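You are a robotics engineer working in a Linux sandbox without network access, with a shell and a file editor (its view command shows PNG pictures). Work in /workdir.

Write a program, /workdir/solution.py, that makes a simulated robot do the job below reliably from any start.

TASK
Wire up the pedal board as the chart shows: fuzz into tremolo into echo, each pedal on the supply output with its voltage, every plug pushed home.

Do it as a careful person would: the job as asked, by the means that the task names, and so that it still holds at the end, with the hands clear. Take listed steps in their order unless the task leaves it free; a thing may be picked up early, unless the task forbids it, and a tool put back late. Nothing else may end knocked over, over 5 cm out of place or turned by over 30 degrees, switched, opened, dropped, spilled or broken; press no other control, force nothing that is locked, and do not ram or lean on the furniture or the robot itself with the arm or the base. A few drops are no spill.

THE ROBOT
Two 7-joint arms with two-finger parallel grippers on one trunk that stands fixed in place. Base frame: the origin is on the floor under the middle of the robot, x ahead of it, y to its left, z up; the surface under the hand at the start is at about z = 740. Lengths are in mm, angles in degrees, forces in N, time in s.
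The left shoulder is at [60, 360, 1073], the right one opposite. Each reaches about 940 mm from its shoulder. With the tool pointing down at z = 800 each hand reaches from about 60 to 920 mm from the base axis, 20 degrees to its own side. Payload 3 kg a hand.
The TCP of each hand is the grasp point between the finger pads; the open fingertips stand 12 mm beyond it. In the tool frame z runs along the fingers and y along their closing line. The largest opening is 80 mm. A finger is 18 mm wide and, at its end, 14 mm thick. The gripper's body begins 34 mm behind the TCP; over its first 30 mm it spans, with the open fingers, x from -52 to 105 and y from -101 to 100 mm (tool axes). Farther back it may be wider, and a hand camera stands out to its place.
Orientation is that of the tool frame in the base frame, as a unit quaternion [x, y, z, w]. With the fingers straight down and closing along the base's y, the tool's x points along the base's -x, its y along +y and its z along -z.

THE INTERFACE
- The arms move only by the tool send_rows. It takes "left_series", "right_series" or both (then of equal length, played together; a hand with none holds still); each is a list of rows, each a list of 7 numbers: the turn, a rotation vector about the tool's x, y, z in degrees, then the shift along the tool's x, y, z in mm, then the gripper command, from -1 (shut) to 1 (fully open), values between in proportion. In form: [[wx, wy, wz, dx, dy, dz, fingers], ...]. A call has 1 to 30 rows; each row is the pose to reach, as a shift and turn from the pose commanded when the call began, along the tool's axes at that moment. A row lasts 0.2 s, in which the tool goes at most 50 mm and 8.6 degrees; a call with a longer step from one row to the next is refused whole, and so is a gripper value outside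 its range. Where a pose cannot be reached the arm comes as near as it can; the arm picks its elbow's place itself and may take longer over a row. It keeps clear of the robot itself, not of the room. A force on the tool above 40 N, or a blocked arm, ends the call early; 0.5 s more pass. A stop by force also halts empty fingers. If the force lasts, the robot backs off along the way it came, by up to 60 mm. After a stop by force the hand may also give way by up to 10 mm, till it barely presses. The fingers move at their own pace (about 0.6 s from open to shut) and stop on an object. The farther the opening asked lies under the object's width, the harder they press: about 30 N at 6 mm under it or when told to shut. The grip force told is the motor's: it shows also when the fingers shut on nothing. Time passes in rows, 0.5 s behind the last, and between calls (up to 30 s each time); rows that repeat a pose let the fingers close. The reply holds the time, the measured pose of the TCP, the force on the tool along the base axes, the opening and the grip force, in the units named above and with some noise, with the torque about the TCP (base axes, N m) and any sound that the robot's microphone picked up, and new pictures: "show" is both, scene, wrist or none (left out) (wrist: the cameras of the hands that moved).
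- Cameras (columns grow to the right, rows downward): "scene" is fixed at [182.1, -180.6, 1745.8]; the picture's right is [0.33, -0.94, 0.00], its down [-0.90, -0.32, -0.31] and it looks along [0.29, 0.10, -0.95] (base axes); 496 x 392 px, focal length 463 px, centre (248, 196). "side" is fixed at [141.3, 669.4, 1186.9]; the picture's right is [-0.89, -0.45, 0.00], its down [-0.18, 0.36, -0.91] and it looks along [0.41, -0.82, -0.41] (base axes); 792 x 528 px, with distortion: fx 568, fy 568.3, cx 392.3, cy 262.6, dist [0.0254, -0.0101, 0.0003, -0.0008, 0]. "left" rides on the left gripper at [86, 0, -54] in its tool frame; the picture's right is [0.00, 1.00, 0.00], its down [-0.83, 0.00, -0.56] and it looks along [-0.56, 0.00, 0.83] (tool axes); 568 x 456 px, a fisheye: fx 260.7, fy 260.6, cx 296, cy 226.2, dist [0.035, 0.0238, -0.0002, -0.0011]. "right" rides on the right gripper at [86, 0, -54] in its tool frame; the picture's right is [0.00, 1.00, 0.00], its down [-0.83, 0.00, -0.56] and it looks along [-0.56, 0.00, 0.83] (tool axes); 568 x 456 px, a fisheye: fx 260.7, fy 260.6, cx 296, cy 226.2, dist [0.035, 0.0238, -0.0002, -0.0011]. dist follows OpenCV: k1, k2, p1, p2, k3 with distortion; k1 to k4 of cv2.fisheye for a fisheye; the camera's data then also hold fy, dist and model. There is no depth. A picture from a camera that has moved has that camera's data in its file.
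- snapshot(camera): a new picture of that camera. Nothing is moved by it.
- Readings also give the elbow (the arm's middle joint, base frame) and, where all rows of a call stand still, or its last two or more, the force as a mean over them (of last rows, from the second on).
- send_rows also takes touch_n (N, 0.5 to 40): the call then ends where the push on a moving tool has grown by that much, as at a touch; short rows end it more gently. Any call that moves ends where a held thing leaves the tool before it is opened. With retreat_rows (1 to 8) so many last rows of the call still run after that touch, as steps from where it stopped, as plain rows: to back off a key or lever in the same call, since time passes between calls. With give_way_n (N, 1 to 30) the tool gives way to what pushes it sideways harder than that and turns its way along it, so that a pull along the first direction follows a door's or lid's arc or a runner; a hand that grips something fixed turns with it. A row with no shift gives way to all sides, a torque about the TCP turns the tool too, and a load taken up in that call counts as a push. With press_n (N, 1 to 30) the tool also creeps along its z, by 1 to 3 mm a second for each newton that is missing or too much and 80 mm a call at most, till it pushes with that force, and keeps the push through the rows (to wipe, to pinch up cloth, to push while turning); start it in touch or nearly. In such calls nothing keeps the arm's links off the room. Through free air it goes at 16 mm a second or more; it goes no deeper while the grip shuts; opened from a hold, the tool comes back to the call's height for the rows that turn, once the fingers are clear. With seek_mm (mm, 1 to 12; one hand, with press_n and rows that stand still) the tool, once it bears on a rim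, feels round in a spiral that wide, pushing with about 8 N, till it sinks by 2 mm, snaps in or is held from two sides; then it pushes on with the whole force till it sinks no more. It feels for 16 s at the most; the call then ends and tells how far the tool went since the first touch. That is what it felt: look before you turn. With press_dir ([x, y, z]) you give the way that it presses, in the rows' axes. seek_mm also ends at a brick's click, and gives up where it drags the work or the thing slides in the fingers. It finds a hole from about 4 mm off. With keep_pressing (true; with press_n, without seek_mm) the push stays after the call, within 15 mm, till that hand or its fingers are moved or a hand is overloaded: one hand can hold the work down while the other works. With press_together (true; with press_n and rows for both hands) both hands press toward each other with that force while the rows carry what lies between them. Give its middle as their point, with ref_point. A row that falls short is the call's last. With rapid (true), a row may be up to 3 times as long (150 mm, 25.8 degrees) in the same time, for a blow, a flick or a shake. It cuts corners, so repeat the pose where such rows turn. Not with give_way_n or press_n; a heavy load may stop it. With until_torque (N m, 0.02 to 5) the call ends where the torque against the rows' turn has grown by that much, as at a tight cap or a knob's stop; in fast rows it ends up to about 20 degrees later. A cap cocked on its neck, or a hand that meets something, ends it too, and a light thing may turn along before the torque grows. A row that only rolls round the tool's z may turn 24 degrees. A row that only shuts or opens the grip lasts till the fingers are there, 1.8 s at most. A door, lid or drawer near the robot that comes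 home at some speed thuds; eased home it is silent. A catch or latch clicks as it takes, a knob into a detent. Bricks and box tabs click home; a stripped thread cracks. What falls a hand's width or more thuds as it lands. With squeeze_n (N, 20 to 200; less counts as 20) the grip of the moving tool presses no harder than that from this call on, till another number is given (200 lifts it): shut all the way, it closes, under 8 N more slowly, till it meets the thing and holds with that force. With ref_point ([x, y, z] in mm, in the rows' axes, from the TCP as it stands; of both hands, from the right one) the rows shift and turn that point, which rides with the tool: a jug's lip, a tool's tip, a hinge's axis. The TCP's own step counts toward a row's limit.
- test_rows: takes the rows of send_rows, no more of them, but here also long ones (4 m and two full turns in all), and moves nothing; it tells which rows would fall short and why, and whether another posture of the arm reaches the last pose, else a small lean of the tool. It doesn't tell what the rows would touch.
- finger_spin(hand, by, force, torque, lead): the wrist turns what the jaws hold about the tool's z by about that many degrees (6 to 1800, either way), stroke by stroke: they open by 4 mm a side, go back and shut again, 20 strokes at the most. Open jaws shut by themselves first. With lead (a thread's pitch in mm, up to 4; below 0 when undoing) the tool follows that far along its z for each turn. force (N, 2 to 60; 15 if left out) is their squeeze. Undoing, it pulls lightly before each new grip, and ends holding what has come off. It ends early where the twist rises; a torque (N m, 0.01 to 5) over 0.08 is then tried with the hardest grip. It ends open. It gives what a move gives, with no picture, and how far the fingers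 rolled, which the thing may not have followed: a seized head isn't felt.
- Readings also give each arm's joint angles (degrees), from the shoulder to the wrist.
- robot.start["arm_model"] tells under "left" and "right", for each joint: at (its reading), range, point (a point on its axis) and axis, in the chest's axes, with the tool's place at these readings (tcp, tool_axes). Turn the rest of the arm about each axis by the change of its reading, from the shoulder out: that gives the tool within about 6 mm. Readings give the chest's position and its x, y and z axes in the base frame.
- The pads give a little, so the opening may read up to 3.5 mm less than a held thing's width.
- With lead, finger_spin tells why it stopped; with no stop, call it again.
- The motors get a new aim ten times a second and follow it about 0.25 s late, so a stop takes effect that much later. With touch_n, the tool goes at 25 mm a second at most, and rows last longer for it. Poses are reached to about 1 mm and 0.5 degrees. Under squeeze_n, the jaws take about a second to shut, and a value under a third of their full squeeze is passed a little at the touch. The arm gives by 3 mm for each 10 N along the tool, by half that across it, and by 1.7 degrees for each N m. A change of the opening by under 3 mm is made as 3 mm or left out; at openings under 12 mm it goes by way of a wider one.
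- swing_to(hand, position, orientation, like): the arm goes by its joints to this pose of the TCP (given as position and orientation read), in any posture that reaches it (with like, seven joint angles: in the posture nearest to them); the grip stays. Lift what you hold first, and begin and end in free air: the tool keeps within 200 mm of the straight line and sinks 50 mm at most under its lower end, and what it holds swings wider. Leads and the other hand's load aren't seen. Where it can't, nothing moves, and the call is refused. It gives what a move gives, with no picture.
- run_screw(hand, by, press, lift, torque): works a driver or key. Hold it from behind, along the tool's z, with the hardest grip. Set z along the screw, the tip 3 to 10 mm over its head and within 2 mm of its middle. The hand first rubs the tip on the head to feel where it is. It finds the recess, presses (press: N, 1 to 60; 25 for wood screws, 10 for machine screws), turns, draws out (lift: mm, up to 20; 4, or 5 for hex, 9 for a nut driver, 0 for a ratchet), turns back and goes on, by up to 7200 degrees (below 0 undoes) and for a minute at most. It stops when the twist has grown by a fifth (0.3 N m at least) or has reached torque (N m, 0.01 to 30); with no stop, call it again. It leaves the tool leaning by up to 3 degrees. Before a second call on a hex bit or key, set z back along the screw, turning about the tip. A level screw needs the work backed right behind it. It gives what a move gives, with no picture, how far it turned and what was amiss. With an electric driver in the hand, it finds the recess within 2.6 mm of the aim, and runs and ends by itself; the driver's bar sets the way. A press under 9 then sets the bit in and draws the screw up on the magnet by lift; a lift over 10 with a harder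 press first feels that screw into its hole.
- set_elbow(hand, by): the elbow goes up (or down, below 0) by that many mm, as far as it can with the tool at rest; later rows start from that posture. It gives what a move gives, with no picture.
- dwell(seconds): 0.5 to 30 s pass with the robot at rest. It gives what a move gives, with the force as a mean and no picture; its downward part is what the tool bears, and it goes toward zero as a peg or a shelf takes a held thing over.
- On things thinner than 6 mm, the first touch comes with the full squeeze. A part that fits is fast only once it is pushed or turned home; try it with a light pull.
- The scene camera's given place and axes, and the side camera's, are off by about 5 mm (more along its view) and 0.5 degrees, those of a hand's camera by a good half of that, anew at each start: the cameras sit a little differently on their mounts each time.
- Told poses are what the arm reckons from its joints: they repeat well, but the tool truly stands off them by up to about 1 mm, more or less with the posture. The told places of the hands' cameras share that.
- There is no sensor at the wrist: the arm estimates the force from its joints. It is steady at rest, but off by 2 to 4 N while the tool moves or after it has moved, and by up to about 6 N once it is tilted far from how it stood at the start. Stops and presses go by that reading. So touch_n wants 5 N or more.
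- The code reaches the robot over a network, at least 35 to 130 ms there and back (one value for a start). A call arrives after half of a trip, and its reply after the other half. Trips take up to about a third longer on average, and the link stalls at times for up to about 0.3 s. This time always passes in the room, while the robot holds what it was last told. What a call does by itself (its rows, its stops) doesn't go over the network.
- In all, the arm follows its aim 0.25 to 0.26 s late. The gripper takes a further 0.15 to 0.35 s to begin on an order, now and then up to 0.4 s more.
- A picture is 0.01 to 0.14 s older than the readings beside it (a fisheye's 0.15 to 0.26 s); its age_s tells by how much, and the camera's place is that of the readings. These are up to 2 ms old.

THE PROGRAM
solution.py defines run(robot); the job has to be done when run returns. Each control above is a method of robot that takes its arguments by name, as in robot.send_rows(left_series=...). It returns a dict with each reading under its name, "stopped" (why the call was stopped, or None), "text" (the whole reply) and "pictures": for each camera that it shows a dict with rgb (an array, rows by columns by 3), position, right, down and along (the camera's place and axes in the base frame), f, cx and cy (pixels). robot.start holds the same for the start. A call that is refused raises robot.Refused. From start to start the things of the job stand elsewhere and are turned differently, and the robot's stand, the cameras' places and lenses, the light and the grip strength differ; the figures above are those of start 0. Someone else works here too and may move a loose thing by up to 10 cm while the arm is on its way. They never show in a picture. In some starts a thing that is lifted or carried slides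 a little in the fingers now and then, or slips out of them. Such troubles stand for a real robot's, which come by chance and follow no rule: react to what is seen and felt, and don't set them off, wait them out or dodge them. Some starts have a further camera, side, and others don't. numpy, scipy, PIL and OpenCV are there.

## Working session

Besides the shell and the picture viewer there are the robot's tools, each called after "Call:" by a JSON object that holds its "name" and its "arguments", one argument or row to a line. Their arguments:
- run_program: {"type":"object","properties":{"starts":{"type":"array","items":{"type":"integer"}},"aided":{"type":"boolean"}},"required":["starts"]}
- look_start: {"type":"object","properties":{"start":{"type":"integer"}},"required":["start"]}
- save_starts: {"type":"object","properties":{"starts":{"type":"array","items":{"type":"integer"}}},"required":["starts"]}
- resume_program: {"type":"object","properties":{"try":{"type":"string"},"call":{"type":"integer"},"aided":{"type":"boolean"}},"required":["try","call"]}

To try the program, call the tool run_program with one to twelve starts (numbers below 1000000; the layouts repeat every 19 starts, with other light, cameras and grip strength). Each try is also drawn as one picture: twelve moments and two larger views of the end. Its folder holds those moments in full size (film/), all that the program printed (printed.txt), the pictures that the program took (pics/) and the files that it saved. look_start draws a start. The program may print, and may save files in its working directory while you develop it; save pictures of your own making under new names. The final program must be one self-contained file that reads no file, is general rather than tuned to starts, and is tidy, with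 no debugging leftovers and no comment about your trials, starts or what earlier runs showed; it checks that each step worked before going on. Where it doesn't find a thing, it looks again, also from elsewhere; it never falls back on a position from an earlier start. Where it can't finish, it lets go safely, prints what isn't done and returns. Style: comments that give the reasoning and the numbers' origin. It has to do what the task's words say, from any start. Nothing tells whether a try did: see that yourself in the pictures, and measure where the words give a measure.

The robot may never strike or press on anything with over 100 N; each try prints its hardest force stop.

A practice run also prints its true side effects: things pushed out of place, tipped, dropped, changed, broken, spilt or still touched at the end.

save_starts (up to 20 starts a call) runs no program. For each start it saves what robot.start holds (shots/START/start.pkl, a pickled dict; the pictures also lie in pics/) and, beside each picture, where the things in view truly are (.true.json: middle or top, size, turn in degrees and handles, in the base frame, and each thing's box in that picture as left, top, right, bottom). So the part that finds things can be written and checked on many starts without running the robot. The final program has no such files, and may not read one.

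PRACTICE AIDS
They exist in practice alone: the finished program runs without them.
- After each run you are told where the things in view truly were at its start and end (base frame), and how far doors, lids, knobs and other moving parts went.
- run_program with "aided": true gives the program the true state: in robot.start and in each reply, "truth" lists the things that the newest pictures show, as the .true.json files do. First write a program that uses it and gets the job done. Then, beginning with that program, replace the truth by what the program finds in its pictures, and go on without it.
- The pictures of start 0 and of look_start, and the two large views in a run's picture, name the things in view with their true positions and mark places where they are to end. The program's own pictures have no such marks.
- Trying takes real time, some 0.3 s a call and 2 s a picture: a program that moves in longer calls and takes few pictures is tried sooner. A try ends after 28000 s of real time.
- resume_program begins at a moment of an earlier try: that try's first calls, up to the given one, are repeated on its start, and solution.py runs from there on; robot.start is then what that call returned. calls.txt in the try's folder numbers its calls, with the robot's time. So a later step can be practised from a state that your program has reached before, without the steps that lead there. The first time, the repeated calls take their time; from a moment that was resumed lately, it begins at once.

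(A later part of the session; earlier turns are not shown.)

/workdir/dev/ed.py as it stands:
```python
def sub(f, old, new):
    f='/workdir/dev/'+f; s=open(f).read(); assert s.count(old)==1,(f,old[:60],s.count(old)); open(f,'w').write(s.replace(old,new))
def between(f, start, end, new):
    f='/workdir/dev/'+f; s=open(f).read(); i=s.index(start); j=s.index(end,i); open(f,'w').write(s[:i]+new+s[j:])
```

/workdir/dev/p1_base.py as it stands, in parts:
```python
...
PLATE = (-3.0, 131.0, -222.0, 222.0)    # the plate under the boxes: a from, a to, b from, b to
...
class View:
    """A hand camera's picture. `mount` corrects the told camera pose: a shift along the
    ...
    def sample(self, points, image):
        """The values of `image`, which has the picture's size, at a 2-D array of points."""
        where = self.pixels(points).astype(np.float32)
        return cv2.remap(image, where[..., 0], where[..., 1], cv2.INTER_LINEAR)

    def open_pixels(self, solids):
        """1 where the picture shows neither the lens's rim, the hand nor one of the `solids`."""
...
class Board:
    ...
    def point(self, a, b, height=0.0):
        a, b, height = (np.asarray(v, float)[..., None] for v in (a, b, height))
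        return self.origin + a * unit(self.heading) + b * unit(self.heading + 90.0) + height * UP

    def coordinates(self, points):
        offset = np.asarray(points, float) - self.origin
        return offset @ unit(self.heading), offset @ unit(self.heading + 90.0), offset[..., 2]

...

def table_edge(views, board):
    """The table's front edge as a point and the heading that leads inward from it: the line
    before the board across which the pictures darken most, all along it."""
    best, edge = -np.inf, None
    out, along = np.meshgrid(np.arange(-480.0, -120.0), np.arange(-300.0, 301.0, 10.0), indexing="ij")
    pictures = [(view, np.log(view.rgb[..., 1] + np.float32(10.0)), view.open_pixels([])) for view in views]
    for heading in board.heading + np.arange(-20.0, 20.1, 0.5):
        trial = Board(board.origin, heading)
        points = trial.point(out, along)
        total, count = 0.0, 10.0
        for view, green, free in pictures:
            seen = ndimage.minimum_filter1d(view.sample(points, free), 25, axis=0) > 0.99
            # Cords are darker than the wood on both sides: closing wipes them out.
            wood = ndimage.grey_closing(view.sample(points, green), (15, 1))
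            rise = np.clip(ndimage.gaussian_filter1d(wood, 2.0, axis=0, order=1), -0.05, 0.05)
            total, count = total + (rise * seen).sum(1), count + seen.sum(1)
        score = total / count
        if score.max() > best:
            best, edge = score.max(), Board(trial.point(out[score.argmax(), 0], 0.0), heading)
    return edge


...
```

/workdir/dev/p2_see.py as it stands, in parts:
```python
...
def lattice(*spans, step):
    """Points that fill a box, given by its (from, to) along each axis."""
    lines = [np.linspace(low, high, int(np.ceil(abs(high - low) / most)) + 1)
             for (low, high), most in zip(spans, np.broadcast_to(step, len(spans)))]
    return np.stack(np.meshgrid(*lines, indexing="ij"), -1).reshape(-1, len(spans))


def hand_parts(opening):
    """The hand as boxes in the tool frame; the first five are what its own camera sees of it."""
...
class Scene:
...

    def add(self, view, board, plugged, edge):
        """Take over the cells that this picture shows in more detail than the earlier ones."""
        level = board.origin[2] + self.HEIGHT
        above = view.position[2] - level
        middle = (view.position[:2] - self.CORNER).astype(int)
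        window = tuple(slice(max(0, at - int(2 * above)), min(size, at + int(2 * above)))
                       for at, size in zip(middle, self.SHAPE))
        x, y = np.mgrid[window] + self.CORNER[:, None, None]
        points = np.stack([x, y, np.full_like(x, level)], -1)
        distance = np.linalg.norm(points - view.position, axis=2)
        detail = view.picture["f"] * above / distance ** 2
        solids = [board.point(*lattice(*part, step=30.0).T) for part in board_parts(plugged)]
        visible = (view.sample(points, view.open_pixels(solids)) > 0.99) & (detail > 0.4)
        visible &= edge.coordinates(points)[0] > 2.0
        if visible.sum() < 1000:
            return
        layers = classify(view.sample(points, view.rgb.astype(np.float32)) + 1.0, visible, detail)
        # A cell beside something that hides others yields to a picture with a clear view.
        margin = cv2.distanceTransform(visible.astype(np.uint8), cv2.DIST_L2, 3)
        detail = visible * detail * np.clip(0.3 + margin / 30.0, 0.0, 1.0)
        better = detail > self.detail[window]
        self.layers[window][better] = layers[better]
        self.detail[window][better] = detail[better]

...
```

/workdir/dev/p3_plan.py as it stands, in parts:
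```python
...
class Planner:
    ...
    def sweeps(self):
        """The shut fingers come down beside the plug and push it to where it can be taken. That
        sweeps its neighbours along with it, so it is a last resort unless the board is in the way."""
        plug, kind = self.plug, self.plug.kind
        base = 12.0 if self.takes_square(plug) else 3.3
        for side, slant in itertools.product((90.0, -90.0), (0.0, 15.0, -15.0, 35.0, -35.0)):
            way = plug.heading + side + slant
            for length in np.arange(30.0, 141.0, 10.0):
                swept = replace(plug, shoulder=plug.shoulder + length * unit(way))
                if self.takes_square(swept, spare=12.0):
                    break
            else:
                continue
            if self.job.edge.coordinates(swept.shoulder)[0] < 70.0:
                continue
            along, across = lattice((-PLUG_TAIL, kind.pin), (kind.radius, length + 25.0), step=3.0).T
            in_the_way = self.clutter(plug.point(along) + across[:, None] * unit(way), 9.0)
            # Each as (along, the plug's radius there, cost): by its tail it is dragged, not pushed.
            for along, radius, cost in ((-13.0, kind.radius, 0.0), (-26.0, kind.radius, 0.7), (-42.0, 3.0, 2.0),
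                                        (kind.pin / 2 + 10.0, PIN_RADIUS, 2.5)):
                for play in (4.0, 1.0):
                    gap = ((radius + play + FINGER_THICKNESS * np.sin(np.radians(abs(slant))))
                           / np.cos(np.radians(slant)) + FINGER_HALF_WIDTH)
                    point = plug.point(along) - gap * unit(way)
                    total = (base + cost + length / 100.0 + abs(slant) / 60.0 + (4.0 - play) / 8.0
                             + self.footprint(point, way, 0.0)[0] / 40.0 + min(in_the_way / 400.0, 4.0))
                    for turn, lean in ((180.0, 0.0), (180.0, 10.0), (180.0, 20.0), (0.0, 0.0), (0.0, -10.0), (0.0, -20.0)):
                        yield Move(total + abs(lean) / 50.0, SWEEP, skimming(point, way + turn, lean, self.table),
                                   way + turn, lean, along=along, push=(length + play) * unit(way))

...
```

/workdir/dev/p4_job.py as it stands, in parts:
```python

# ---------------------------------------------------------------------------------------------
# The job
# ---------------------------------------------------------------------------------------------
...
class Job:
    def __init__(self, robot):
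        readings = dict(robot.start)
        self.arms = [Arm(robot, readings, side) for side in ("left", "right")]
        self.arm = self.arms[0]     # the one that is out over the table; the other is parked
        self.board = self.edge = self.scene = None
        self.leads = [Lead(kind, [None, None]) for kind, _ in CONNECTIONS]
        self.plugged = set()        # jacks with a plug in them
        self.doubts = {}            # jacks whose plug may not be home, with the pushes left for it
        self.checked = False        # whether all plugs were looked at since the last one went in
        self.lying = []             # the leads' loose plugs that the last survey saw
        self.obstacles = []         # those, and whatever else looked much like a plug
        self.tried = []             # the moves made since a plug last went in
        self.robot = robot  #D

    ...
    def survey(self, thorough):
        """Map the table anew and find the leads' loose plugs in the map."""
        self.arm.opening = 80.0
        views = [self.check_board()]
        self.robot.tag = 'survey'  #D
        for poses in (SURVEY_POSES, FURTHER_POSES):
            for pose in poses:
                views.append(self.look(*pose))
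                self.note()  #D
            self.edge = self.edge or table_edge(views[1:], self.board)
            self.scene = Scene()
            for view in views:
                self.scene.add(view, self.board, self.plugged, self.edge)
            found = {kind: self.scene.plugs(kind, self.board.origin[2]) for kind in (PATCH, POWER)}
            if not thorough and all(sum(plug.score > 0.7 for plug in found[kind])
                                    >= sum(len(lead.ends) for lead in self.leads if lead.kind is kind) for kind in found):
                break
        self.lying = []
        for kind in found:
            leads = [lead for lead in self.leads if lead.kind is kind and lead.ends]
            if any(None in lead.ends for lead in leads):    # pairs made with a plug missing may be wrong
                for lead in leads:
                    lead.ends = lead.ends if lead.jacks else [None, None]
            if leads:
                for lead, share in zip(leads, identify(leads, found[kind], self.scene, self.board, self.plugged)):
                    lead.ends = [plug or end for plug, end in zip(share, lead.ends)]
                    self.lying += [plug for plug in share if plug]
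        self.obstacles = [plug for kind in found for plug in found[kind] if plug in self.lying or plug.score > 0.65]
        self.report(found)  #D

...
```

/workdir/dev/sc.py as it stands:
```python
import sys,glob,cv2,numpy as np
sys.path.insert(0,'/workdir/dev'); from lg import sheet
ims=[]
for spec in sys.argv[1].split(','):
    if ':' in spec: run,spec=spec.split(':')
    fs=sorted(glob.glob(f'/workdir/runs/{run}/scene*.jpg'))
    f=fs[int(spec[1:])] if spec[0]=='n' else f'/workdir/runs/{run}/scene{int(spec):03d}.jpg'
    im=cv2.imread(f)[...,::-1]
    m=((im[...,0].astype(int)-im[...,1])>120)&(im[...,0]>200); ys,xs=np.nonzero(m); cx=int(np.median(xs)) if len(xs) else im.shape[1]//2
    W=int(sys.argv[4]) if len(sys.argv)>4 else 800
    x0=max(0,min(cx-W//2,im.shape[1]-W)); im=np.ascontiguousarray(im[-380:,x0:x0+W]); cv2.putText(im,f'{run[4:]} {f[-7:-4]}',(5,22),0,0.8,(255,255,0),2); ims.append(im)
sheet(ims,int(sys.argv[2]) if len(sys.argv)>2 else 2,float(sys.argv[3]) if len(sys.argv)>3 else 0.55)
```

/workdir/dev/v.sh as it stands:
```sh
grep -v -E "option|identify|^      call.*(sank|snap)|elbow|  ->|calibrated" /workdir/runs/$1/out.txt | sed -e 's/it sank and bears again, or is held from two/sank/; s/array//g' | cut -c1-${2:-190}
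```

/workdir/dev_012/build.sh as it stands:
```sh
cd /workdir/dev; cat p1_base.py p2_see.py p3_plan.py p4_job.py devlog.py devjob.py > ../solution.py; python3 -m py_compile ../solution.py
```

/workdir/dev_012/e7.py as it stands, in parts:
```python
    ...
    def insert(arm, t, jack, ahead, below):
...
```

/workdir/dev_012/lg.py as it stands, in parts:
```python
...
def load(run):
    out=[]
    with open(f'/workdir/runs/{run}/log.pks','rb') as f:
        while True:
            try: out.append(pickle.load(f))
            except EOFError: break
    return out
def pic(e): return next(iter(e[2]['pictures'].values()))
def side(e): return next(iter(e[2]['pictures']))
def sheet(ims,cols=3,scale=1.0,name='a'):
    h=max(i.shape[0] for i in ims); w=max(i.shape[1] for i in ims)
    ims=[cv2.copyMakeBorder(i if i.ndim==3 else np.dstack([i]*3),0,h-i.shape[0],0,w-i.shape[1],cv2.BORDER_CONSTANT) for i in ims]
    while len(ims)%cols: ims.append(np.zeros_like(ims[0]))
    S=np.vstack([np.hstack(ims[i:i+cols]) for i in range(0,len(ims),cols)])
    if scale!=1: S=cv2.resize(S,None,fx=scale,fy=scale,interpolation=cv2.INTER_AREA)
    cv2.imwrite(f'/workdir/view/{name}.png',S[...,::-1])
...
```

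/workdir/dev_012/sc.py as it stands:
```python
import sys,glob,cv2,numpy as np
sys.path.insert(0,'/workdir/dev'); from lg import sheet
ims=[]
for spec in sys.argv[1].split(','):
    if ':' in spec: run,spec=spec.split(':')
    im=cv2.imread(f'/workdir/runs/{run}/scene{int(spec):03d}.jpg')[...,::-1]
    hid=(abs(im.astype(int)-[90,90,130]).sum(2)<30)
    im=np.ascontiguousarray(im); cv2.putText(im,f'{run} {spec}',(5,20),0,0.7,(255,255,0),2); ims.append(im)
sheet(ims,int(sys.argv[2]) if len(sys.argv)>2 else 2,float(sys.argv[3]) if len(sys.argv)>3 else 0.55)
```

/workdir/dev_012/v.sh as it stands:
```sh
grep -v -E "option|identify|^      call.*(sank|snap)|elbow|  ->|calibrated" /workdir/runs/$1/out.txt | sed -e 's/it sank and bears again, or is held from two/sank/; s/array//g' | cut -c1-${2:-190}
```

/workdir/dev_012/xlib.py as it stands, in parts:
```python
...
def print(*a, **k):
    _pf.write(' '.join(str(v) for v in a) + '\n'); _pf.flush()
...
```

```bash
cd /workdir/runs; cat > ../dev/ins.py <<'E'
import re,glob,sys,numpy as np
rows=[]
for f in sorted(glob.glob('/workdir/runs/%s_*/out.txt'%sys.argv[1])):
    L=open(f).read().split('\n')
    for i,l in enumerate(L):
        if 'MOVE' in l and 'plug in' in l:
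            blk=[]
            for m in L[i+1:]:
                if 'SURVEY' in m or 'MOVE' in m or m.startswith('    again'): break
                blk.append(m)
            t=' '.join(blk)
            mv=re.search(r'MOVE \d+ (\w+) plug in (\w+) (\S+) -> (.*) cost (\S+) along \S+ slant (\S+) lean (\S+)',l)
            g=re.search(r'grasp short (\S+) width (\S+)',t); p=re.search(r'pre (\[.*?\]) yaw (\S+) tilt (\S+)',t); s=re.search(r'seek depth (\S+) off (\[.*?\]) (\d)',t)
            pu=re.findall(r'push (\S+) (\S+) F \[.*?\] (\d)',t)
            if not s: continue
            snap='snap' in t
            ok = float(s[1])>=2.5 and snap
            rows.append((mv[2],mv[7],ok,float(s[1]),s[3]))
            if not ok or (mv[7]!='0.0' and len(sys.argv)>2):
                print(f.split('start')[1][:-8],mv[2][1],mv[1][0],mv[4].replace(' ',''),'sl',mv[6],'ln',mv[7],'sh',g and g[1],'w',g and g[2],p and (re.sub(' +',' ',p[1]),p[2],p[3]),s and (s[1],re.sub(' +',' ',s[2]),s[3]),[(a,b,c) for a,b,c in pu][-1:],'OK' if ok else '', 'sank' if 'sank and' in t else '')
for k in ('patch','power'):
    for ln in ('0.0','10.0'):
        r=[x for x in rows if x[:2]==(k,ln)]
        print(k,ln,len(r),sum(x[2] for x in r),'depths no snap',sorted(x[3] for x in r if x[4]=='0'),'snap',sorted(x[3] for x in r if x[4]!='0'))
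E
python3 ../dev/ins.py 018 x
```

```text
15 o l supply9V sl 0 ln 10.0 sh 0.0 w 8.6 ('[-3.3 -0.5 10.9]', '0', '90') ('3.7', '[-5.8 0. -1. ]', '1') [] OK sank
15 o r supply12V sl 0 ln 10.0 sh 0.5 w 8.6 ('[-3.1 0.8 11. ]', '0', '90') ('4.0', '[-5.5 0.8 -1.3]', '1') [] OK sank
16 o r fuzz9V sl 0 ln 0.0 sh 0.0 w 8.5 ('[-5.1 -0.8 9. ]', '0', '90') ('2.4', '[-7.1 -0.5 1.8]', '0') []  sank
16 o l supply9V sl 0 ln 0.0 sh 2.9 w 8.2 ('[-2.5 -0.3 12.3]', '2', '91') ('7.4', '[-2.1 -2.6 2.6]', '0') [('13.0', '8.8', '0')]  
16 o l supply9V sl 0 ln 10.0 sh 0.3 w 8.5 ('[-2.4 0. 10.5]', '0', '90') ('4.8', '[-4.7 -0.9 0. ]', '0') [('13.0', '2.4', '1')] OK sank
17 a r echoIN sl 0 ln 0.0 sh 1.2 w 11.8 ('[-9.2 0.1 5.9]', '0', '95') ('11.9', '[-18.1 -0.6 -8.1]', '0') [('16.0', '-15.7', '0')]  sank
22 o r supply12V sl 0 ln 10.0 sh 0.2 w 8.5 ('[-2.4 -0.7 11.7]', '-1', '90') ('2.1', '[-7.4 0.3 0.5]', '0') []  sank
22 o r supply12V sl 0 ln 10.0 sh -0.2 w 8.5 ('[-3.9 -1.6 12.2]', '0', '90') ('0.8', '[-8.7 0.4 0.3]', '0') []  sank
22 o r supply12V sl -15 ln 10.0 sh 0.2 w 8.5 ('[-3.2 -1. 12.1]', '0', '91') ('6.0', '[-3.5 0. 0.6]', '1') [] OK sank
23 o r supply9V sl -15 ln 10.0 sh -0.8 w 8.4 ('[-1.3 1.4 9.1]', '0', '91') ('8.4', '[-1.1 0.1 -1.4]', '1') [] OK sank
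23 o r tremolo18V sl 0 ln 10.0 sh -0.9 w 8.4 ('[-3.5 1.2 9.7]', '-2', '91') ('1.3', '[-8.2 -0.5 -0.7]', '0') []  sank
23 o r tremolo18V sl 0 ln 10.0 sh 0.4 w 8.4 ('[-3.6 1.3 10.7]', '-53', '91') ('2.6', '[-6.9 -0.5 -2.3]', '0') [('13.0', '-2.4', '1')] OK sank
23 o r supply18V sl -15 ln 10.0 sh -0.2 w 8.4 ('[-3.2 1.3 10.1]', '-16', '92') ('7.1', '[-2.4 -0. -0.5]', '1') [] OK sank
23 o r echo12V sl 0 ln 10.0 sh 0.3 w 8.4 ('[-3.1 1.6 10.8]', '-1', '90') ('1.5', '[-8. -0.2 1.7]', '0') []  sank
23 o r echo12V sl 0 ln 0.0 sh -0.3 w 8.7 ('[-1.7 1.1 3.7]', '19', '74') ('3.9', '[-5.6 0.2 1.1]', '0') [('16.0', '-5.0', '0')]  sank
23 o l supply18V sl 0 ln 10.0 sh 0.5 w 8.4 ('[-3.2 -0.2 10.5]', '-53', '83') ('-1.6', '[-11.1 -1.8 -0.2]', '0') []  sank
26 o r fuzz9V sl 15 ln 0.0 sh 1.2 w 9.0 ('[-5.6 0.2 8.1]', '-35', '100') ('-0.5', '[-10. -1. -8.8]', '0') []  sank
26 a r echoIN sl 0 ln 0.0 sh 0.8 w 12.2 ('[-12.7 0.4 8.5]', '2', '90') ('16.8', '[-13.2 -1.5 -0.4]', '0') [('16.0', '-0.9', '0')]  sank
26 o r supply18V sl -15 ln 10.0 sh -0.7 w 8.6 ('[-4.5 -0.1 10.5]', '-1', '90') ('3.7', '[-5.8 -1. -0.2]', '1') [] OK sank
27 o r fuzz9V sl 0 ln 0.0 sh 0.5 w 8.8 ('[-1.8 -0. 5.4]', '33', '72') ('3.5', '[-6. 0.1 2.1]', '0') [('16.0', '-4.0', '0')]  sank
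27 o r fuzz9V sl 0 ln 0.0 sh 0.7 w 8.8 ('[-0.2 -0.2 6.8]', '5', '102') ('5.2', '[-4.3 -3.8 -6.2]', '0') [('16.0', '-4.1', '0')]  
27 o r fuzz9V sl -15 ln 10.0 sh 0.3 w 8.6 ('[ 0.2 -0.4 8.6]', '-3', '82') ('2.4', '[-7.1 0.7 0.9]', '0') []  
27 o r fuzz9V sl 0 ln 0.0 sh 1.2 w 8.6 ('[ 0.4 -0.2 8.2]', '60', '81') ('6.2', '[-3.3 0.3 -0.1]', '0') [('16.0', '-1.4', '0')]  sank
31 a r echoIN sl -15 ln 10.0 sh 0.4 w 11.4 ('[-13.9 0.1 12. ]', '0', '90') ('13.7', '[-16.3 -0.5 0.5]', '0') [('14.5', '-4.5', '1')] OK sank
31 o r tremolo18V sl 0 ln 10.0 sh 0.2 w 8.4 ('[-2.8 -0.1 11.3]', '0', '90') ('2.7', '[-6.8 0.6 0.2]', '0') [('13.0', '-2.1', '1')] OK sank
31 o r echo12V sl -15 ln 10.0 sh 0.3 w 8.4 ('[-3.2 -0.7 10.7]', '-1', '90') ('0.9', '[-8.6 -1.3 -0.6]', '0') []  sank
patch 0.0 46 44 depths no snap [11.4, 11.9, 14.3, 15.5, 15.9, 16.6, 16.8, 16.9, 17.1, 17.6, 17.8, 18.3, 18.3, 18.4, 18.4, 18.5, 18.5, 18.5, 18.6, 18.7, 18.8, 18.8, 18.8, 18.9, 18.9, 18.9, 18.9, 18.9, 19.0, 19.0, 19.0, 19.1, 19.2, 19.5, 19.6, 19.8, 19.9, 19.9, 19.9, 20.0, 20.1, 20.2, 20.2, 20.3, 20.8, 21.0] snap []
patch 10.0 1 1 depths no snap [13.7] snap []
power 0.0 58 51 depths no snap [-0.5, 2.4, 2.9, 3.5, 3.7, 3.7, 3.9, 3.9, 3.9, 4.3, 4.3, 4.4, 4.5, 5.1, 5.2, 5.2, 5.2, 5.3, 5.4, 5.4, 5.6, 5.7, 5.9, 6.0, 6.1, 6.2, 6.5, 6.6, 6.6, 7.4, 7.5, 7.5, 7.5, 7.6, 8.8] snap [6.7, 7.8, 7.8, 8.1, 8.2, 8.3, 8.5, 8.8, 8.9, 8.9, 8.9, 9.6, 9.7, 9.7, 10.0, 10.0, 10.2, 10.3, 10.5, 10.6, 10.8, 11.2, 11.5]
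power 10.0 16 9 depths no snap [-1.6, 0.8, 0.9, 1.3, 1.5, 2.1, 2.4, 2.6, 2.7, 4.8] snap [3.7, 3.7, 4.0, 6.0, 7.1, 8.4]
```

```bash
cd /workdir/dev; python3 - <<'E'
import cv2,glob,numpy as np
from lg import sheet
ims=[]
for s in (16,4,12,10,7,15):
    f=glob.glob(f'/workdir/shots/{s}/pics/*scene.png')[0]
    ims.append(cv2.imread(f)[...,::-1])
sheet(ims,3,1.0)
E
grep -B2 -A12 "MOVE.*plug in patch.*echo IN" ../runs/018_start26/out.txt | cut -c1-170 | grep -v -E "option|identify|SURVEY" | head -24; grep -c snap ../runs/018_start26/out.txt
```

```text
  MOVE 557 right plug in patch (-192,24,94) -> echo IN cost 2.6 along -15.0 slant 0 lean 0.0 open 19 
    grasp short 0.8 width 12.2 force [3.  0.7 3.3] [-13.3   0.9   9.5] yaw 1 tilt 90
    pre [-12.7   0.4   8.5] yaw 2 tilt 90 12.2 [-0.9  0.3  0.8] [ 30.6  39.6   8.  106.   -8.7  35.1  43.4]
      call 212 send_rows t 584.6  | stopped in row 3 (right hand): it sank and bears again, or is held from two sides; the commanded pose is now the measured one
    seek depth 16.8 off [-13.2  -1.5  -0.4] 0
      push 13.0 -10.2 F [-12.2  -1.3   1. ] 0
      push 14.5 -2.0 F [-11.1  -1.   -0.6] 0
      push 16.0 -0.9 F [-17.5  -2.9  -0.6] 0
    INSPECT echo IN 1.5 0.86 [-2.3 -0.5 -0.2]
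    again echo IN 11.8 [-12.3   0.1   7.3] yaw 0 tilt 90 [0.2 1.2 0.8]
      push 13.0 -0.6 F [-12.9  -2.6   4.5] 0
      push 14.5 0.0 F [-12.9  -0.9   1.7] 0
      push 16.0 0.6 F [-16.2  -3.2   4.2] 0
10
```

View /workdir/view/a.png

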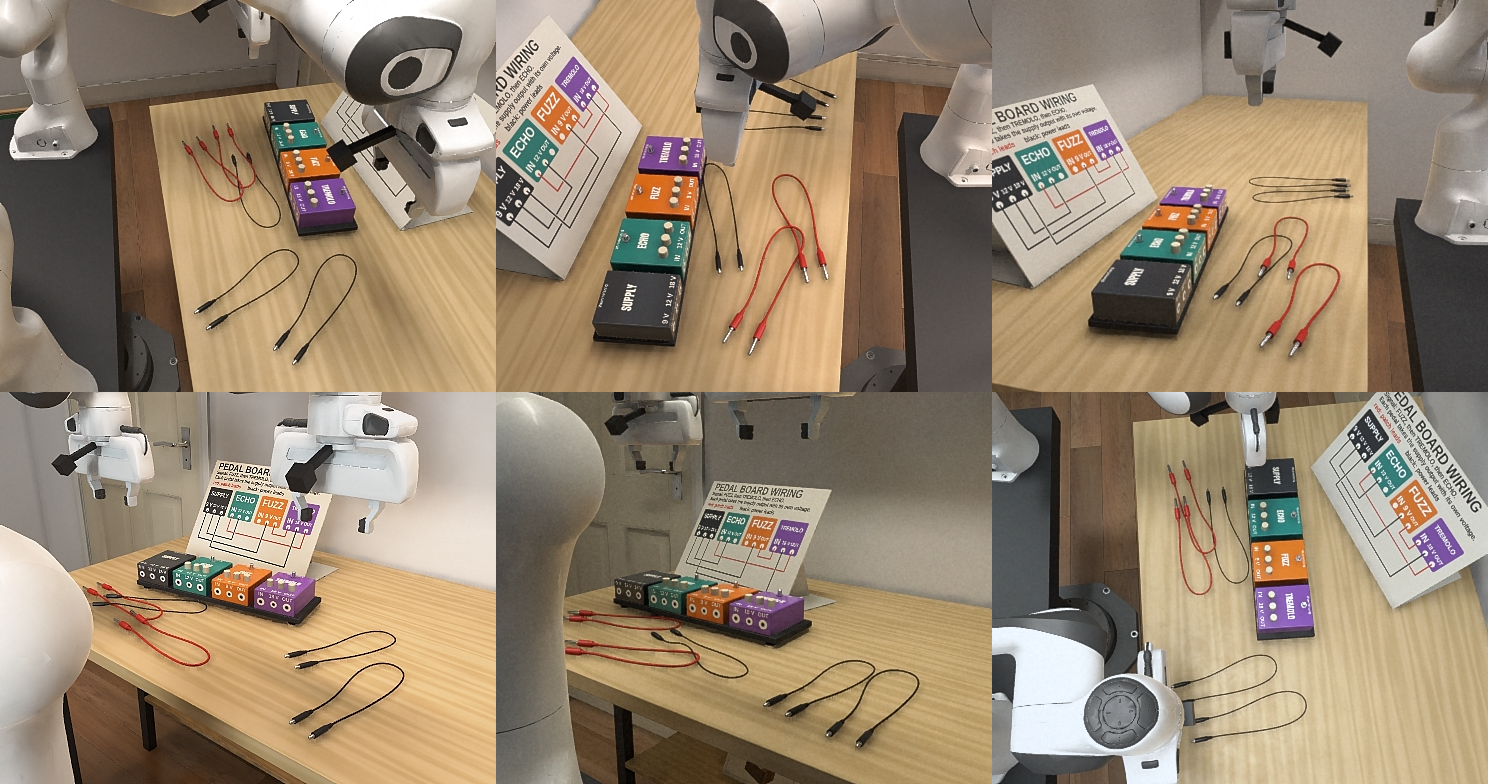

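```bash
cd /workdir/dev; cat > tl.py <<'E'
import sys; sys.path.insert(0,'/workdir/dev')
exec(open('p1_base.py').read()+open('p2_see.py').read())
from lg import *
ims=[]
for run in sys.argv[1].split(','):
    L=load(run); e=[e for e in L if e[0]=='survey'][0]; e2=[e for e in L if e[0]=='survey'][1]
    o,h,m=e2[3][side(e)]; B=Board(o,h); v=View(pic(e),m)
    a,b=np.meshgrid(np.arange(150,-350,-2.),np.arange(650,0,-2.),indexing='ij')
    im=np.ascontiguousarray(v.sample(B.point(a,b,0),v.rgb))
    for bb in (300,400,500): cv2.line(im,((650-bb)//2,0),((650-bb)//2,12),(0,0,255),1)
    cv2.putText(im,f'{run[9:]} {o[1]:.0f} {h:.0f}',(5,40),0,0.6,(255,255,0),2); ims.append(im)
sheet(ims,4,1)
E
python3 tl.py 018_start14,018_start15,018_start16,018_start17,018_start18,018_start22,018_start23,018_start24,018_start26,018_start27,018_start30,018_start31,012_start0,012_start1,012_start6,012_start10
```

```text
(no output)
```

View /workdir/view/a.png

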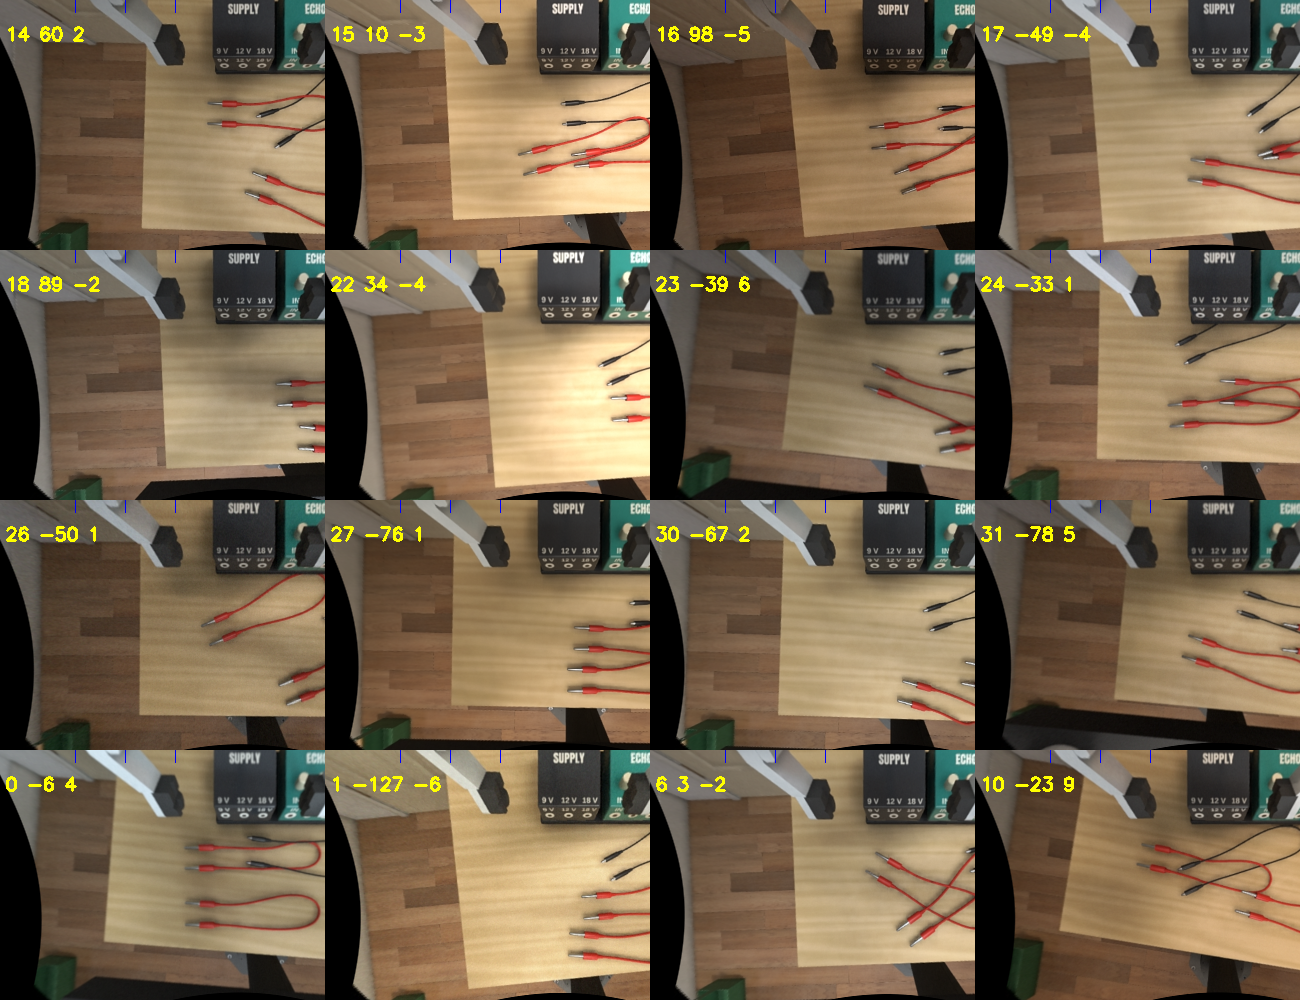

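```bash
cd /workdir/dev; cat > tr.py <<'E'
import sys; sys.path.insert(0,'/workdir/dev')
exec(open('p1_base.py').read()+open('p2_see.py').read())
from lg import *
ims=[]
for run in sys.argv[1].split(','):
    L=load(run); S=[e for e in L if e[0]=='survey']; e=S[2]; e2=S[3]
    o,h,m=e2[3][side(e)]; B=Board(o,h); v=View(pic(e),m)
    a,b=np.meshgrid(np.arange(250,-350,-3.),np.arange(-150,-950,-3.),indexing='ij')
    im=np.ascontiguousarray(v.sample(B.point(a,b,0),v.rgb))
    for bb in (300,400,500,600,700,800): cv2.line(im,((bb-150)//3,0),((bb-150)//3,12),(0,0,255),1)
    cv2.putText(im,f'{run[9:]} {o[1]:.0f} {h:.0f}',(5,40),0,0.6,(255,255,0),2); ims.append(im)
sheet(ims,4,1,'b')
E
python3 tr.py 018_start14,018_start15,018_start16,018_start17,018_start18,018_start22,018_start23,018_start24
python3 sc.py 018_start18:n4,018_start22:n4,018_start24:n4,018_start30:n4,018_start31:n5,018_start26:n6,018_start18:n-1,018_start22:n-1,018_start24:n-1,018_start30:n-1 2 0.7 900
```

```text
(no output)
```

View /workdir/view/a.png

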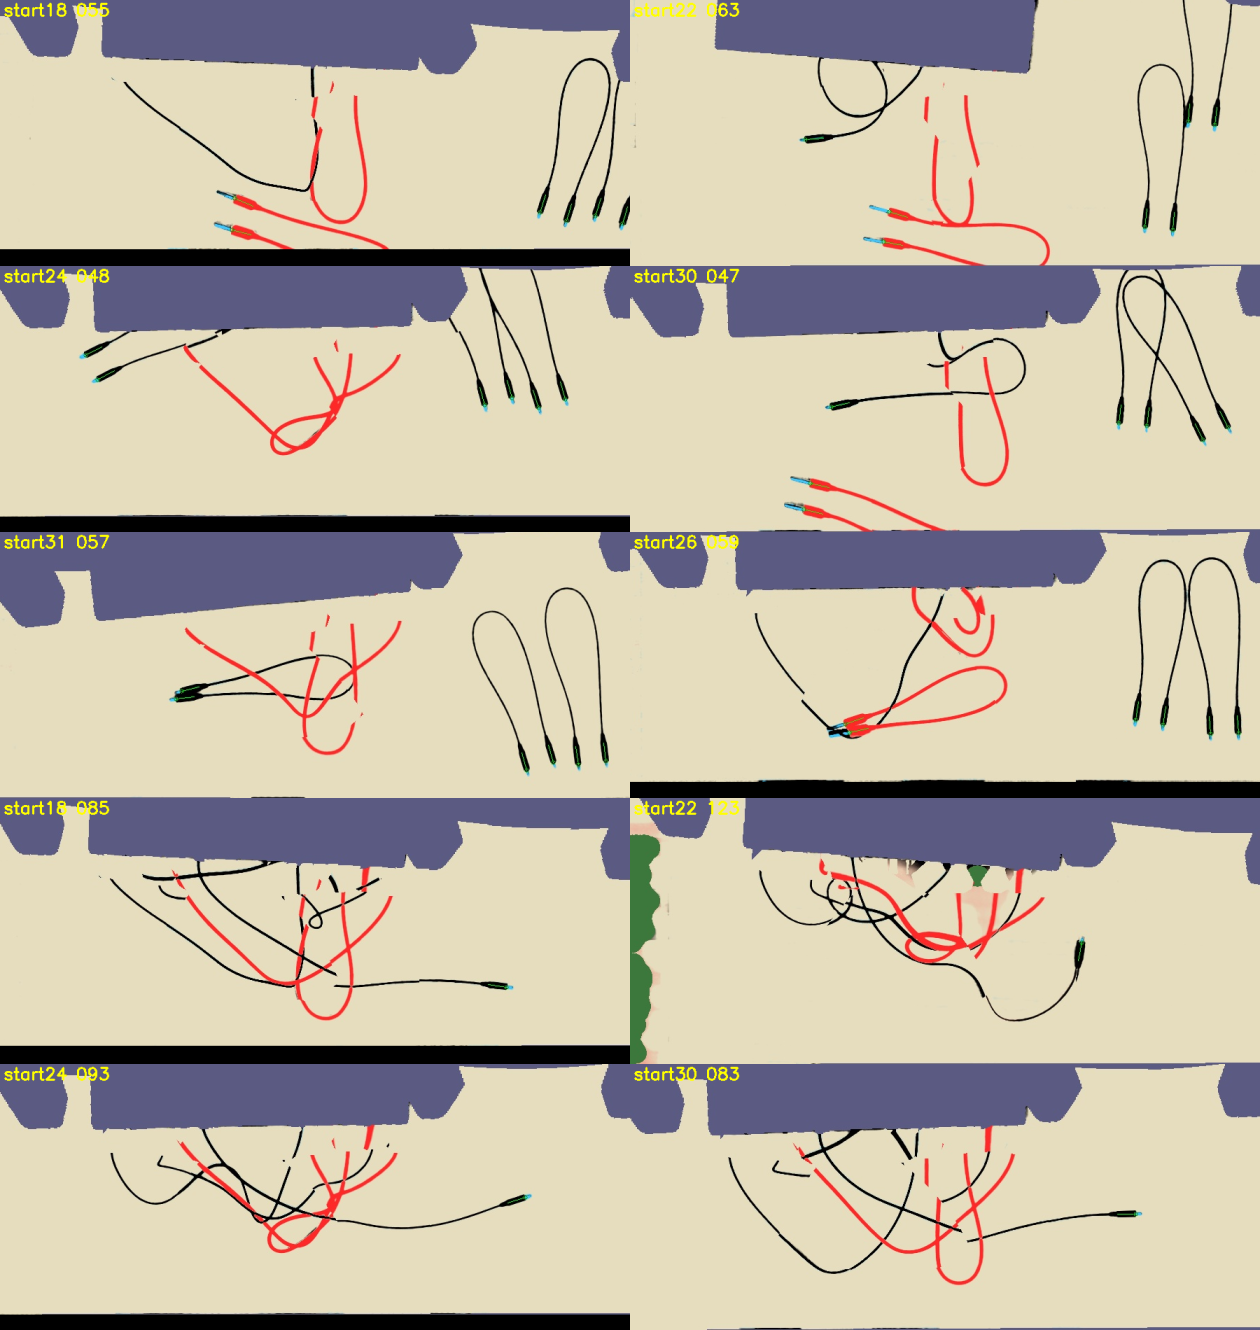

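View /workdir/view/b.png

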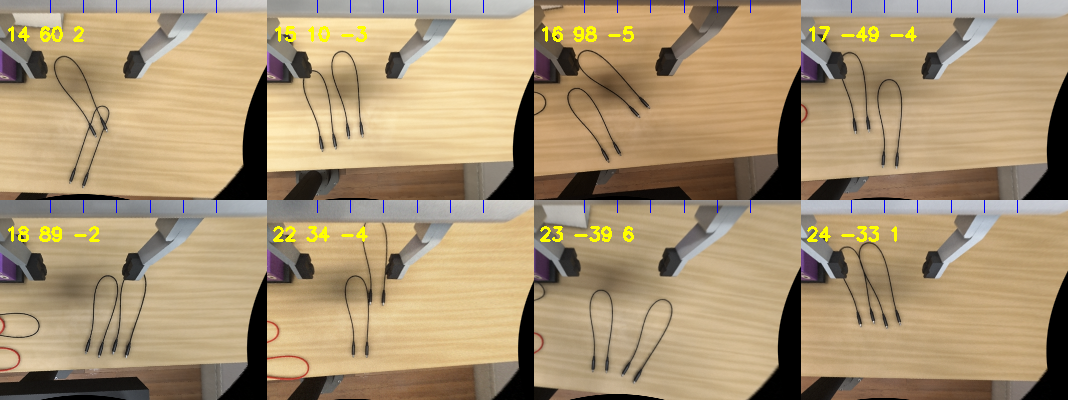

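```bash
cd /workdir/dev; sh v.sh 018_start14 200 | sed -n 1,42p; head -c 1500 ../runs/018_start14/printed.txt | sort | uniq -c | head
```

```text
      swung [-37.4 -21.7  -1.4 144.9  -0.9  57.  -38.4]
      swung [-37.6 -22.   -1.4 145.2  -0.8  56.7 -38.5]
SURVEY 95 pic 24 board [650.6  59.8] 1.7 a (-57,204,88) (-97,205,89) | o (-299,-399,161) (-286,-361,162) | a (-241,135,70) (-203,120,69) | o (-136,-465,-155) (-152,-432,-153) | o (-80,130,108) (-139,9
  MOVE 115 left plug in patch (-204,118,69) -> tremolo IN cost 0.0 along -15.0 slant 0 lean 0.0 open 19 
    grasp short -0.5 width 11.7 force [0.5 2.  1.8] [-11.1   0.8   7. ] yaw -1 tilt 91
    pre [-11.4   0.1   8. ] yaw 0 tilt 91 11.7 [-1.9  1.6  0.1] [ 28.3  48.5  12.3  90.2 -14.1  42.7  48.7]
    seek depth 19.0 off [-11.   -0.1  -0.2] 0
      push 13.0 -5.9 F [-10.4   1.    2.5] 0
      push 14.5 0.7 F [-16.4   6.    4.6] 1
SURVEY 168 pic 30 board [650.5  59.8] 1.7 a (-57,205,88) (-97,206,88) | o (-302,-398,162) (-288,-360,161) | a (-247,121,93) | o (-136,-465,-155) (-152,-432,-153) | o (-80,130,108) (-140,94,122) extra 
      swung [ 54.9  22.1   1.9 110.1  -1.7  48.4 -37.8]
  MOVE 181 right plug in patch (-248,120,92) -> fuzz OUT cost 0.0 along -15.0 slant 0 lean 0.0 open 19 
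    grasp short -0.2 width 11.5 force [0.3 0.1 0. ] [-11.6   0.5   6.8] yaw 0 tilt 90
    pre [-10.9   0.7   7.1] yaw 0 tilt 90 11.5 [-1.   0.   0.5] [ 46.6  40.3 -15.3 106.5  16.9  35.6  19.1]
    seek depth 18.4 off [-11.6  -0.1  -0.2] 0
      push 13.0 -10.0 F [-12.4  -2.8   1.8] 0
      push 14.5 -0.0 F [-13.7  -4.9   3.1] 1
      swung [-37.6 -22.2  -1.5 145.5  -0.6  56.6 -38.4]
SURVEY 245 pic 36 board [650.9  60. ] 1.7 a (-58,204,88) (-98,206,89) | o (-301,-399,162) (-288,-361,161) | o (-136,-465,-155) (-152,-432,-153) | o (-81,129,108) (-140,94,122) extra []
  MOVE 257 left lay aside patch (-58,200,88) -> tremolo OUT cost 5.3 along -15.0 slant -135 lean 10.0 open 42 
    grasp short -0.5 width 11.7 force [-1.3  1.   1.8] [15.6  0.2  6.8] yaw 0 tilt 90
    lay at (-167,192,120)
      swung [-37.5 -22.   -1.6 144.8  -0.7  57.  -38.7]
SURVEY 299 pic 41 board [650.9  59.8] 1.7 a (-168,197,122) (-97,207,86) | o (-301,-398,162) (-289,-360,161) | o (-136,-465,-155) (-152,-432,-153) | o (-80,130,108) (-141,93,122) extra []
    no arrival right [-2.4  0.9  3.8] 0 [ 25.9  57.5  41.2  77.3 -39.9  59.8 -50.1] [ 54.7  48.8   0.   79.    0.   52.2 -69.1]
      swung [ 55.9  41.5  -1.7  77.9   1.3  60.6 -69.7]
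  MOVE 313 right plug in patch (-169,195,122) -> tremolo OUT cost 0.2 along -15.0 slant 0 lean 0.0 open 19 
    grasp short 0.4 width 11.5 force [2.2 1.1 1.5] [-12.4  -0.2   7.3] yaw 0 tilt 90
    pre [-11.2   0.8   8.1] yaw 0 tilt 90 11.5 [-0.5  0.3 -1.4] [ 46.7  36.2 -23.3 117.1  26.5  31.4   2.8]
    seek depth 18.7 off [-11.3   0.3  -0.3] 0
      push 13.0 -10.0 F [-12.3  -2.1   2. ] 0
      push 14.5 -2.2 F [-10.9  -3.5   0.6] 0
      push 16.0 0.8 F [-15.4  -4.1   3.1] 1
      swung [-37.4 -21.6  -1.5 144.9  -0.9  56.8 -38.8]
SURVEY 402 pic 51 board [651.   59.6] 1.8 a (-130,138,88) | o (-300,-398,161) (-288,-360,161) | o (-136,-465,-155) (-152,-432,-153) | o (-80,130,108) (-143,93,119)0.68 extra []
  MOVE 411 left lay aside power (-80,129,108) -> fuzz 9 V cost 4.5 along -15.0 slant -135 lean 0.0 open 38 
    grasp short 0.1 width 8.5 force [-0.8  1.5  1.5] [ 6.4 -0.1  8.5] yaw -8 tilt 92
    lay at (-192,147,150)
SURVEY 468 pic 60 board [651.2  60.2] 1.8 a (-130,136,88) | o (-301,-398,162) (-288,-361,162) | o (-137,-465,-155) (-153,-432,-154) | o (-197,151,148) (-144,93,116)0.67 extra []
  MOVE 478 left plug in patch (-130,137,89) -> echo IN cost 1.9 along -15.0 slant 0 lean 0.0 open 19 
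    grasp short 1.4 width 11.5 force [-3.   2.2  4.7] [-11.7   0.7   9.3] yaw 0 tilt 90
    pre [-10.8   0.3   8.6] yaw 0 tilt 90 11.5 [-1.7  1.   0.9] [ 20.4  31.8   1.3 120.4  -1.7  27.7  24.7]
      1 Not done: fuzz 9 V to supply 9 V; tremolo 18 V to supply 18 V; echo 12 V to supply 12 V
     19 no loose plug is in sight and within reach; looking again
```

```bash
cd /workdir/dev; grep -A44 "MOVE.*plug in patch.*echo IN" ../runs/018_start26/out.txt | cut -c1-120 | grep -v -E "option|identify|SURVEY" | sed -n 13,44p;  grep "INSPECT echo IN" ../runs/018_start26/out.txt | tail -1; grep -h INSPECT ../runs/018_*/out.txt | awk '{print}' | python3 -c "
import sys,re,collections
R=[]
for l in sys.stdin:
    m=re.search(r'INSPECT (.*?) (-?[\d.]+) [\d.]+ \[ *(\S+)',l)
    if m: R.append(('V' in m[1],float(m[2]),float(m[3])))
for k in (0,1):
    print(k,sorted((round(-t,1),g) for v,g,t in R if v==k and (t<-1.2 or g>1.9)))
"
```

```text
      push 16.0 0.6 F [-16.2  -3.2   4.2] 0
      stroke 3.0 F [-23.5  -3.8   5. ] 0
    INSPECT echo IN 2.8 0.86 [-2.3 -0.8 -0.2]
    again echo IN 11.8 [-12.2  -0.5   7.2] yaw -2 tilt 91 [ 1.  -0.5  0.7]
      push 13.0 -2.0 F [-12.   -0.8   2.6] 0
      push 14.5 -1.4 F [-14.9  -4.3   1.6] 0
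      push 16.0 -0.5 F [-16.6  -4.2   3.5] 0
      stroke 1.7 F [-20.   -4.2   2.9] 0
    INSPECT echo IN 3.0 0.84 [-3.3 -0.4 -0.2]
    again echo IN 11.8 [-11.9   0.3   7. ] yaw -3 tilt 91 [-0.5  0.9  1.5]
      push 13.0 -2.4 F [-13.5  -2.6   4.6] 0
      push 14.5 -1.7 F [-13.1  -1.9   2.3] 0
      push 16.0 -1.2 F [-16.7  -4.5   2.7] 0
      stroke 1.8 F [-20.7  -3.5   2.7] 0
    INSPECT echo IN 2.8 0.85 [-2.5 -0.8 -0.2]
    again echo IN 12.2 [-12.3  -0.5   7.1] yaw 0 tilt 90 [0.3 1.7 1.1]
      push 13.0 -1.5 F [-13.5  -1.    2.2] 0
      push 14.5 -1.0 F [-16.2  -3.    2.3] 0
      push 16.0 0.1 F [-17.2  -1.4   1.7] 0
    INSPECT echo IN 2.8 0.84 [-2.1 -0.9 -0.2]
    again echo IN 11.8 [-12.9  -0.1   7. ] yaw 0 tilt 90 [0.1 1.7 0.8]
      call 276 send_rows t 726.3 snap | 
      push 13.0 0.1 F [-14.3  -0.6   5.2] 1
  MOVE 751 right plug in power (-193,-344,172) -> tremolo 18 V cost 0.0 along -15.0 slant 0 lean 0.0 open 16 
    grasp short 0.1 width 8.6 force [0.4 0.9 0.6] [-3.   0.2  9.3] yaw 1 tilt 89
    pre [-3.  -0.7  9. ] yaw 3 tilt 89 8.6 [ 0.6  1.7 -0.2] [ 15.7  28.1  -0.2 127.6  -0.2  24.2  16. ]
      call 298 send_rows t 787.5  | stopped in row 3 (right hand): it sank and bears again, or is held from two sides; t
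    seek depth 5.1 off [-4.4 -0.  -0.4] 0
      call 299 send_rows t 790.9 snap | 
      push 13.0 0.0 F [-13.5  -2.4   4.8] 1
    INSPECT echo IN -0.8 0.84 [-0.2 -1.1 -0.2]
0 [(1.6, -1.2), (1.7, 0.2), (2.1, 2.8), (2.3, 1.5), (2.3, 2.8), (2.5, 2.8), (3.3, 3.0)]
1 [(0.2, 3.2), (0.7, 2.8), (1.7, 1.5), (1.9, 1.2), (2.4, 1.2), (6.1, 4.8), (6.1, 5.0)]
```

```bash
cd /workdir/dev; cp -r /workdir/dev /workdir/dev_018 2>/dev/null; cat ed.py; python3 - <<'E'
from ed import *
between('p1_base.py','def table_edge(views, board):','# ---------------------------------------------------------------------------------------------\n# The arms','''class Table(Board):
    """The table's front left corner and the heading that leads inward from its front edge."""

    def margin(self, points):
        """How far points are from those two edges. The other two are out of the arms' reach."""
        a, b, _ = self.coordinates(points)
        return np.minimum(a, -b)


def find_table(views, board):
    """An edge of the table is the line across which the pictures darken most, all along it."""
    pictures = [(view, np.log(view.rgb[..., 1] + np.float32(10.0)), view.open_pixels([])) for view in views]

    def edge(inward, distances, along):
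        points = Board(board.origin, inward).point(-distances[:, None], along)
        total, count = 0.0, 10.0
        for view, green, free in pictures:
            seen = ndimage.minimum_filter1d(view.sample(points, free), 25, axis=0) > 0.99
            # Cords are darker than the wood on both sides: closing wipes them out.
            wood = ndimage.grey_closing(view.sample(points, green), (15, 1))
            fall = np.clip(-ndimage.gaussian_filter1d(wood, 2.0, axis=0, order=1), -0.05, 0.05)
            total, count = total + (fall * seen).sum(1), count + seen.sum(1)
        score = total / count
        return score.max(), distances[score.argmax()], inward

    _, front, heading = max(edge(inward, np.arange(120.0, 480.0), np.arange(-300.0, 301.0, 10.0))
                            for inward in board.heading + np.arange(-20.0, 20.1, 0.5))
    _, left, _ = edge(heading - 90.0, np.arange(PLATE[3] + 20.0, 600.0), np.arange(30.0 - front, 0.0, 5.0))
    return Table(Board(board.origin, heading).point(-front, left), heading)


''')
sub('p2_see.py','def add(self, view, board, plugged, edge):','def add(self, view, board, plugged, table):')
sub('p2_see.py','visible &= edge.coordinates(points)[0] > 2.0','visible &= table.margin(points) > 2.0')
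sub('p3_plan.py','self.job.edge.coordinates(swept.shoulder)[0]','self.job.table.margin(swept.shoulder)')
sub('p4_job.py','self.board = self.edge = self.scene = None','self.board = self.table = self.scene = None')
sub('p4_job.py','self.edge = self.edge or table_edge(views[1:], self.board)','self.table = self.table or find_table(views[1:], self.board)')
import re
s=open('p4_job.py').read().replace('self.plugged, self.edge)','self.plugged, self.table)'); open('p4_job.py','w').write(s)
E
grep -n "edge" p3_plan.py p4_job.py
cat > tt.py <<'E'
import sys,glob; sys.path.insert(0,'/workdir/dev')
exec(open('p1_base.py').read()+open('p2_see.py').read())
from lg import *
for run in sorted(glob.glob('/workdir/runs/018_*')+glob.glob('/workdir/runs/012_*')):
    run=run.split('/')[-1]
    L=load(run); S=[e for e in L if e[0]=='survey']; ex=S[3][3]
    o,h,m=ex['right']; B=Board(o,h); vs=[View(pic(e),ex[side(e)][2],[lattice(*part,step=10.)@Rotation.from_quat(e[2][side(e)+'_orientation']).as_matrix().T+e[2][side(e)+'_position'] for part in hand_parts(80)[:5]]) for e in S[:3]]
    T=find_table(vs,B); print(run,np.round(B.coordinates(T.origin)),round(T.heading-h,1),end=' | ')
E
python3 tt.py
```

```text
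def sub(f, old, new):
    f='/workdir/dev/'+f; s=open(f).read(); assert s.count(old)==1,(f,old[:60],s.count(old)); open(f,'w').write(s.replace(old,new))
def between(f, start, end, new):
    f='/workdir/dev/'+f; s=open(f).read(); i=s.index(start); j=s.index(end,i); open(f,'w').write(s[:i]+new+s[j:])
p3_plan.py:151:        # the pads' edges would miss the plug. The wide ones take it along with its neighbour.
p3_plan.py:218:                if self.job.edge.coordinates(point + push)[0] > 15.0 and self.within_lead(point + push, length + 15.0):
p3_plan.py:263:                & (np.minimum(job.edge.coordinates(points)[0], job.edge.coordinates(tails)[0]) > 60.0)
012_start0 [-231.  442.    0.] -4.5 | 012_start1 [-327.  364.    0.] 6.0 | 012_start10 [-208.  482.    0.] -9.5 | 012_start13 [-296.  396.    0.] 4.0 | 012_start6 [-282.  355.    0.] 2.0 | 012_start9 [-234.  443.    0.] -3.5 | 018_start14 [-304.  369.    0.] -2.0 | 018_start15 [-288.  395.    0.] 2.5 | 018_start16 [-323.  343.    0.] 5.5 | 018_start17 [-335.  393.    0.] 4.5 | 018_start18 [-286.  319.    0.] 2.5 | 018_start22 [-323.  310.    0.] 4.5 | 018_start23 [-246.  387.    0.] -6.5 | 018_start24 [-268.  408.    0.] -1.0 | 018_start26 [-278.  372.    0.] -0.5 | 018_start27 [-260.  399.    0.] -1.0 | 018_start30 [-281.  393.    0.] -1.5 | 018_start31 [-245.  373.    0.] -5.5 | 
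```

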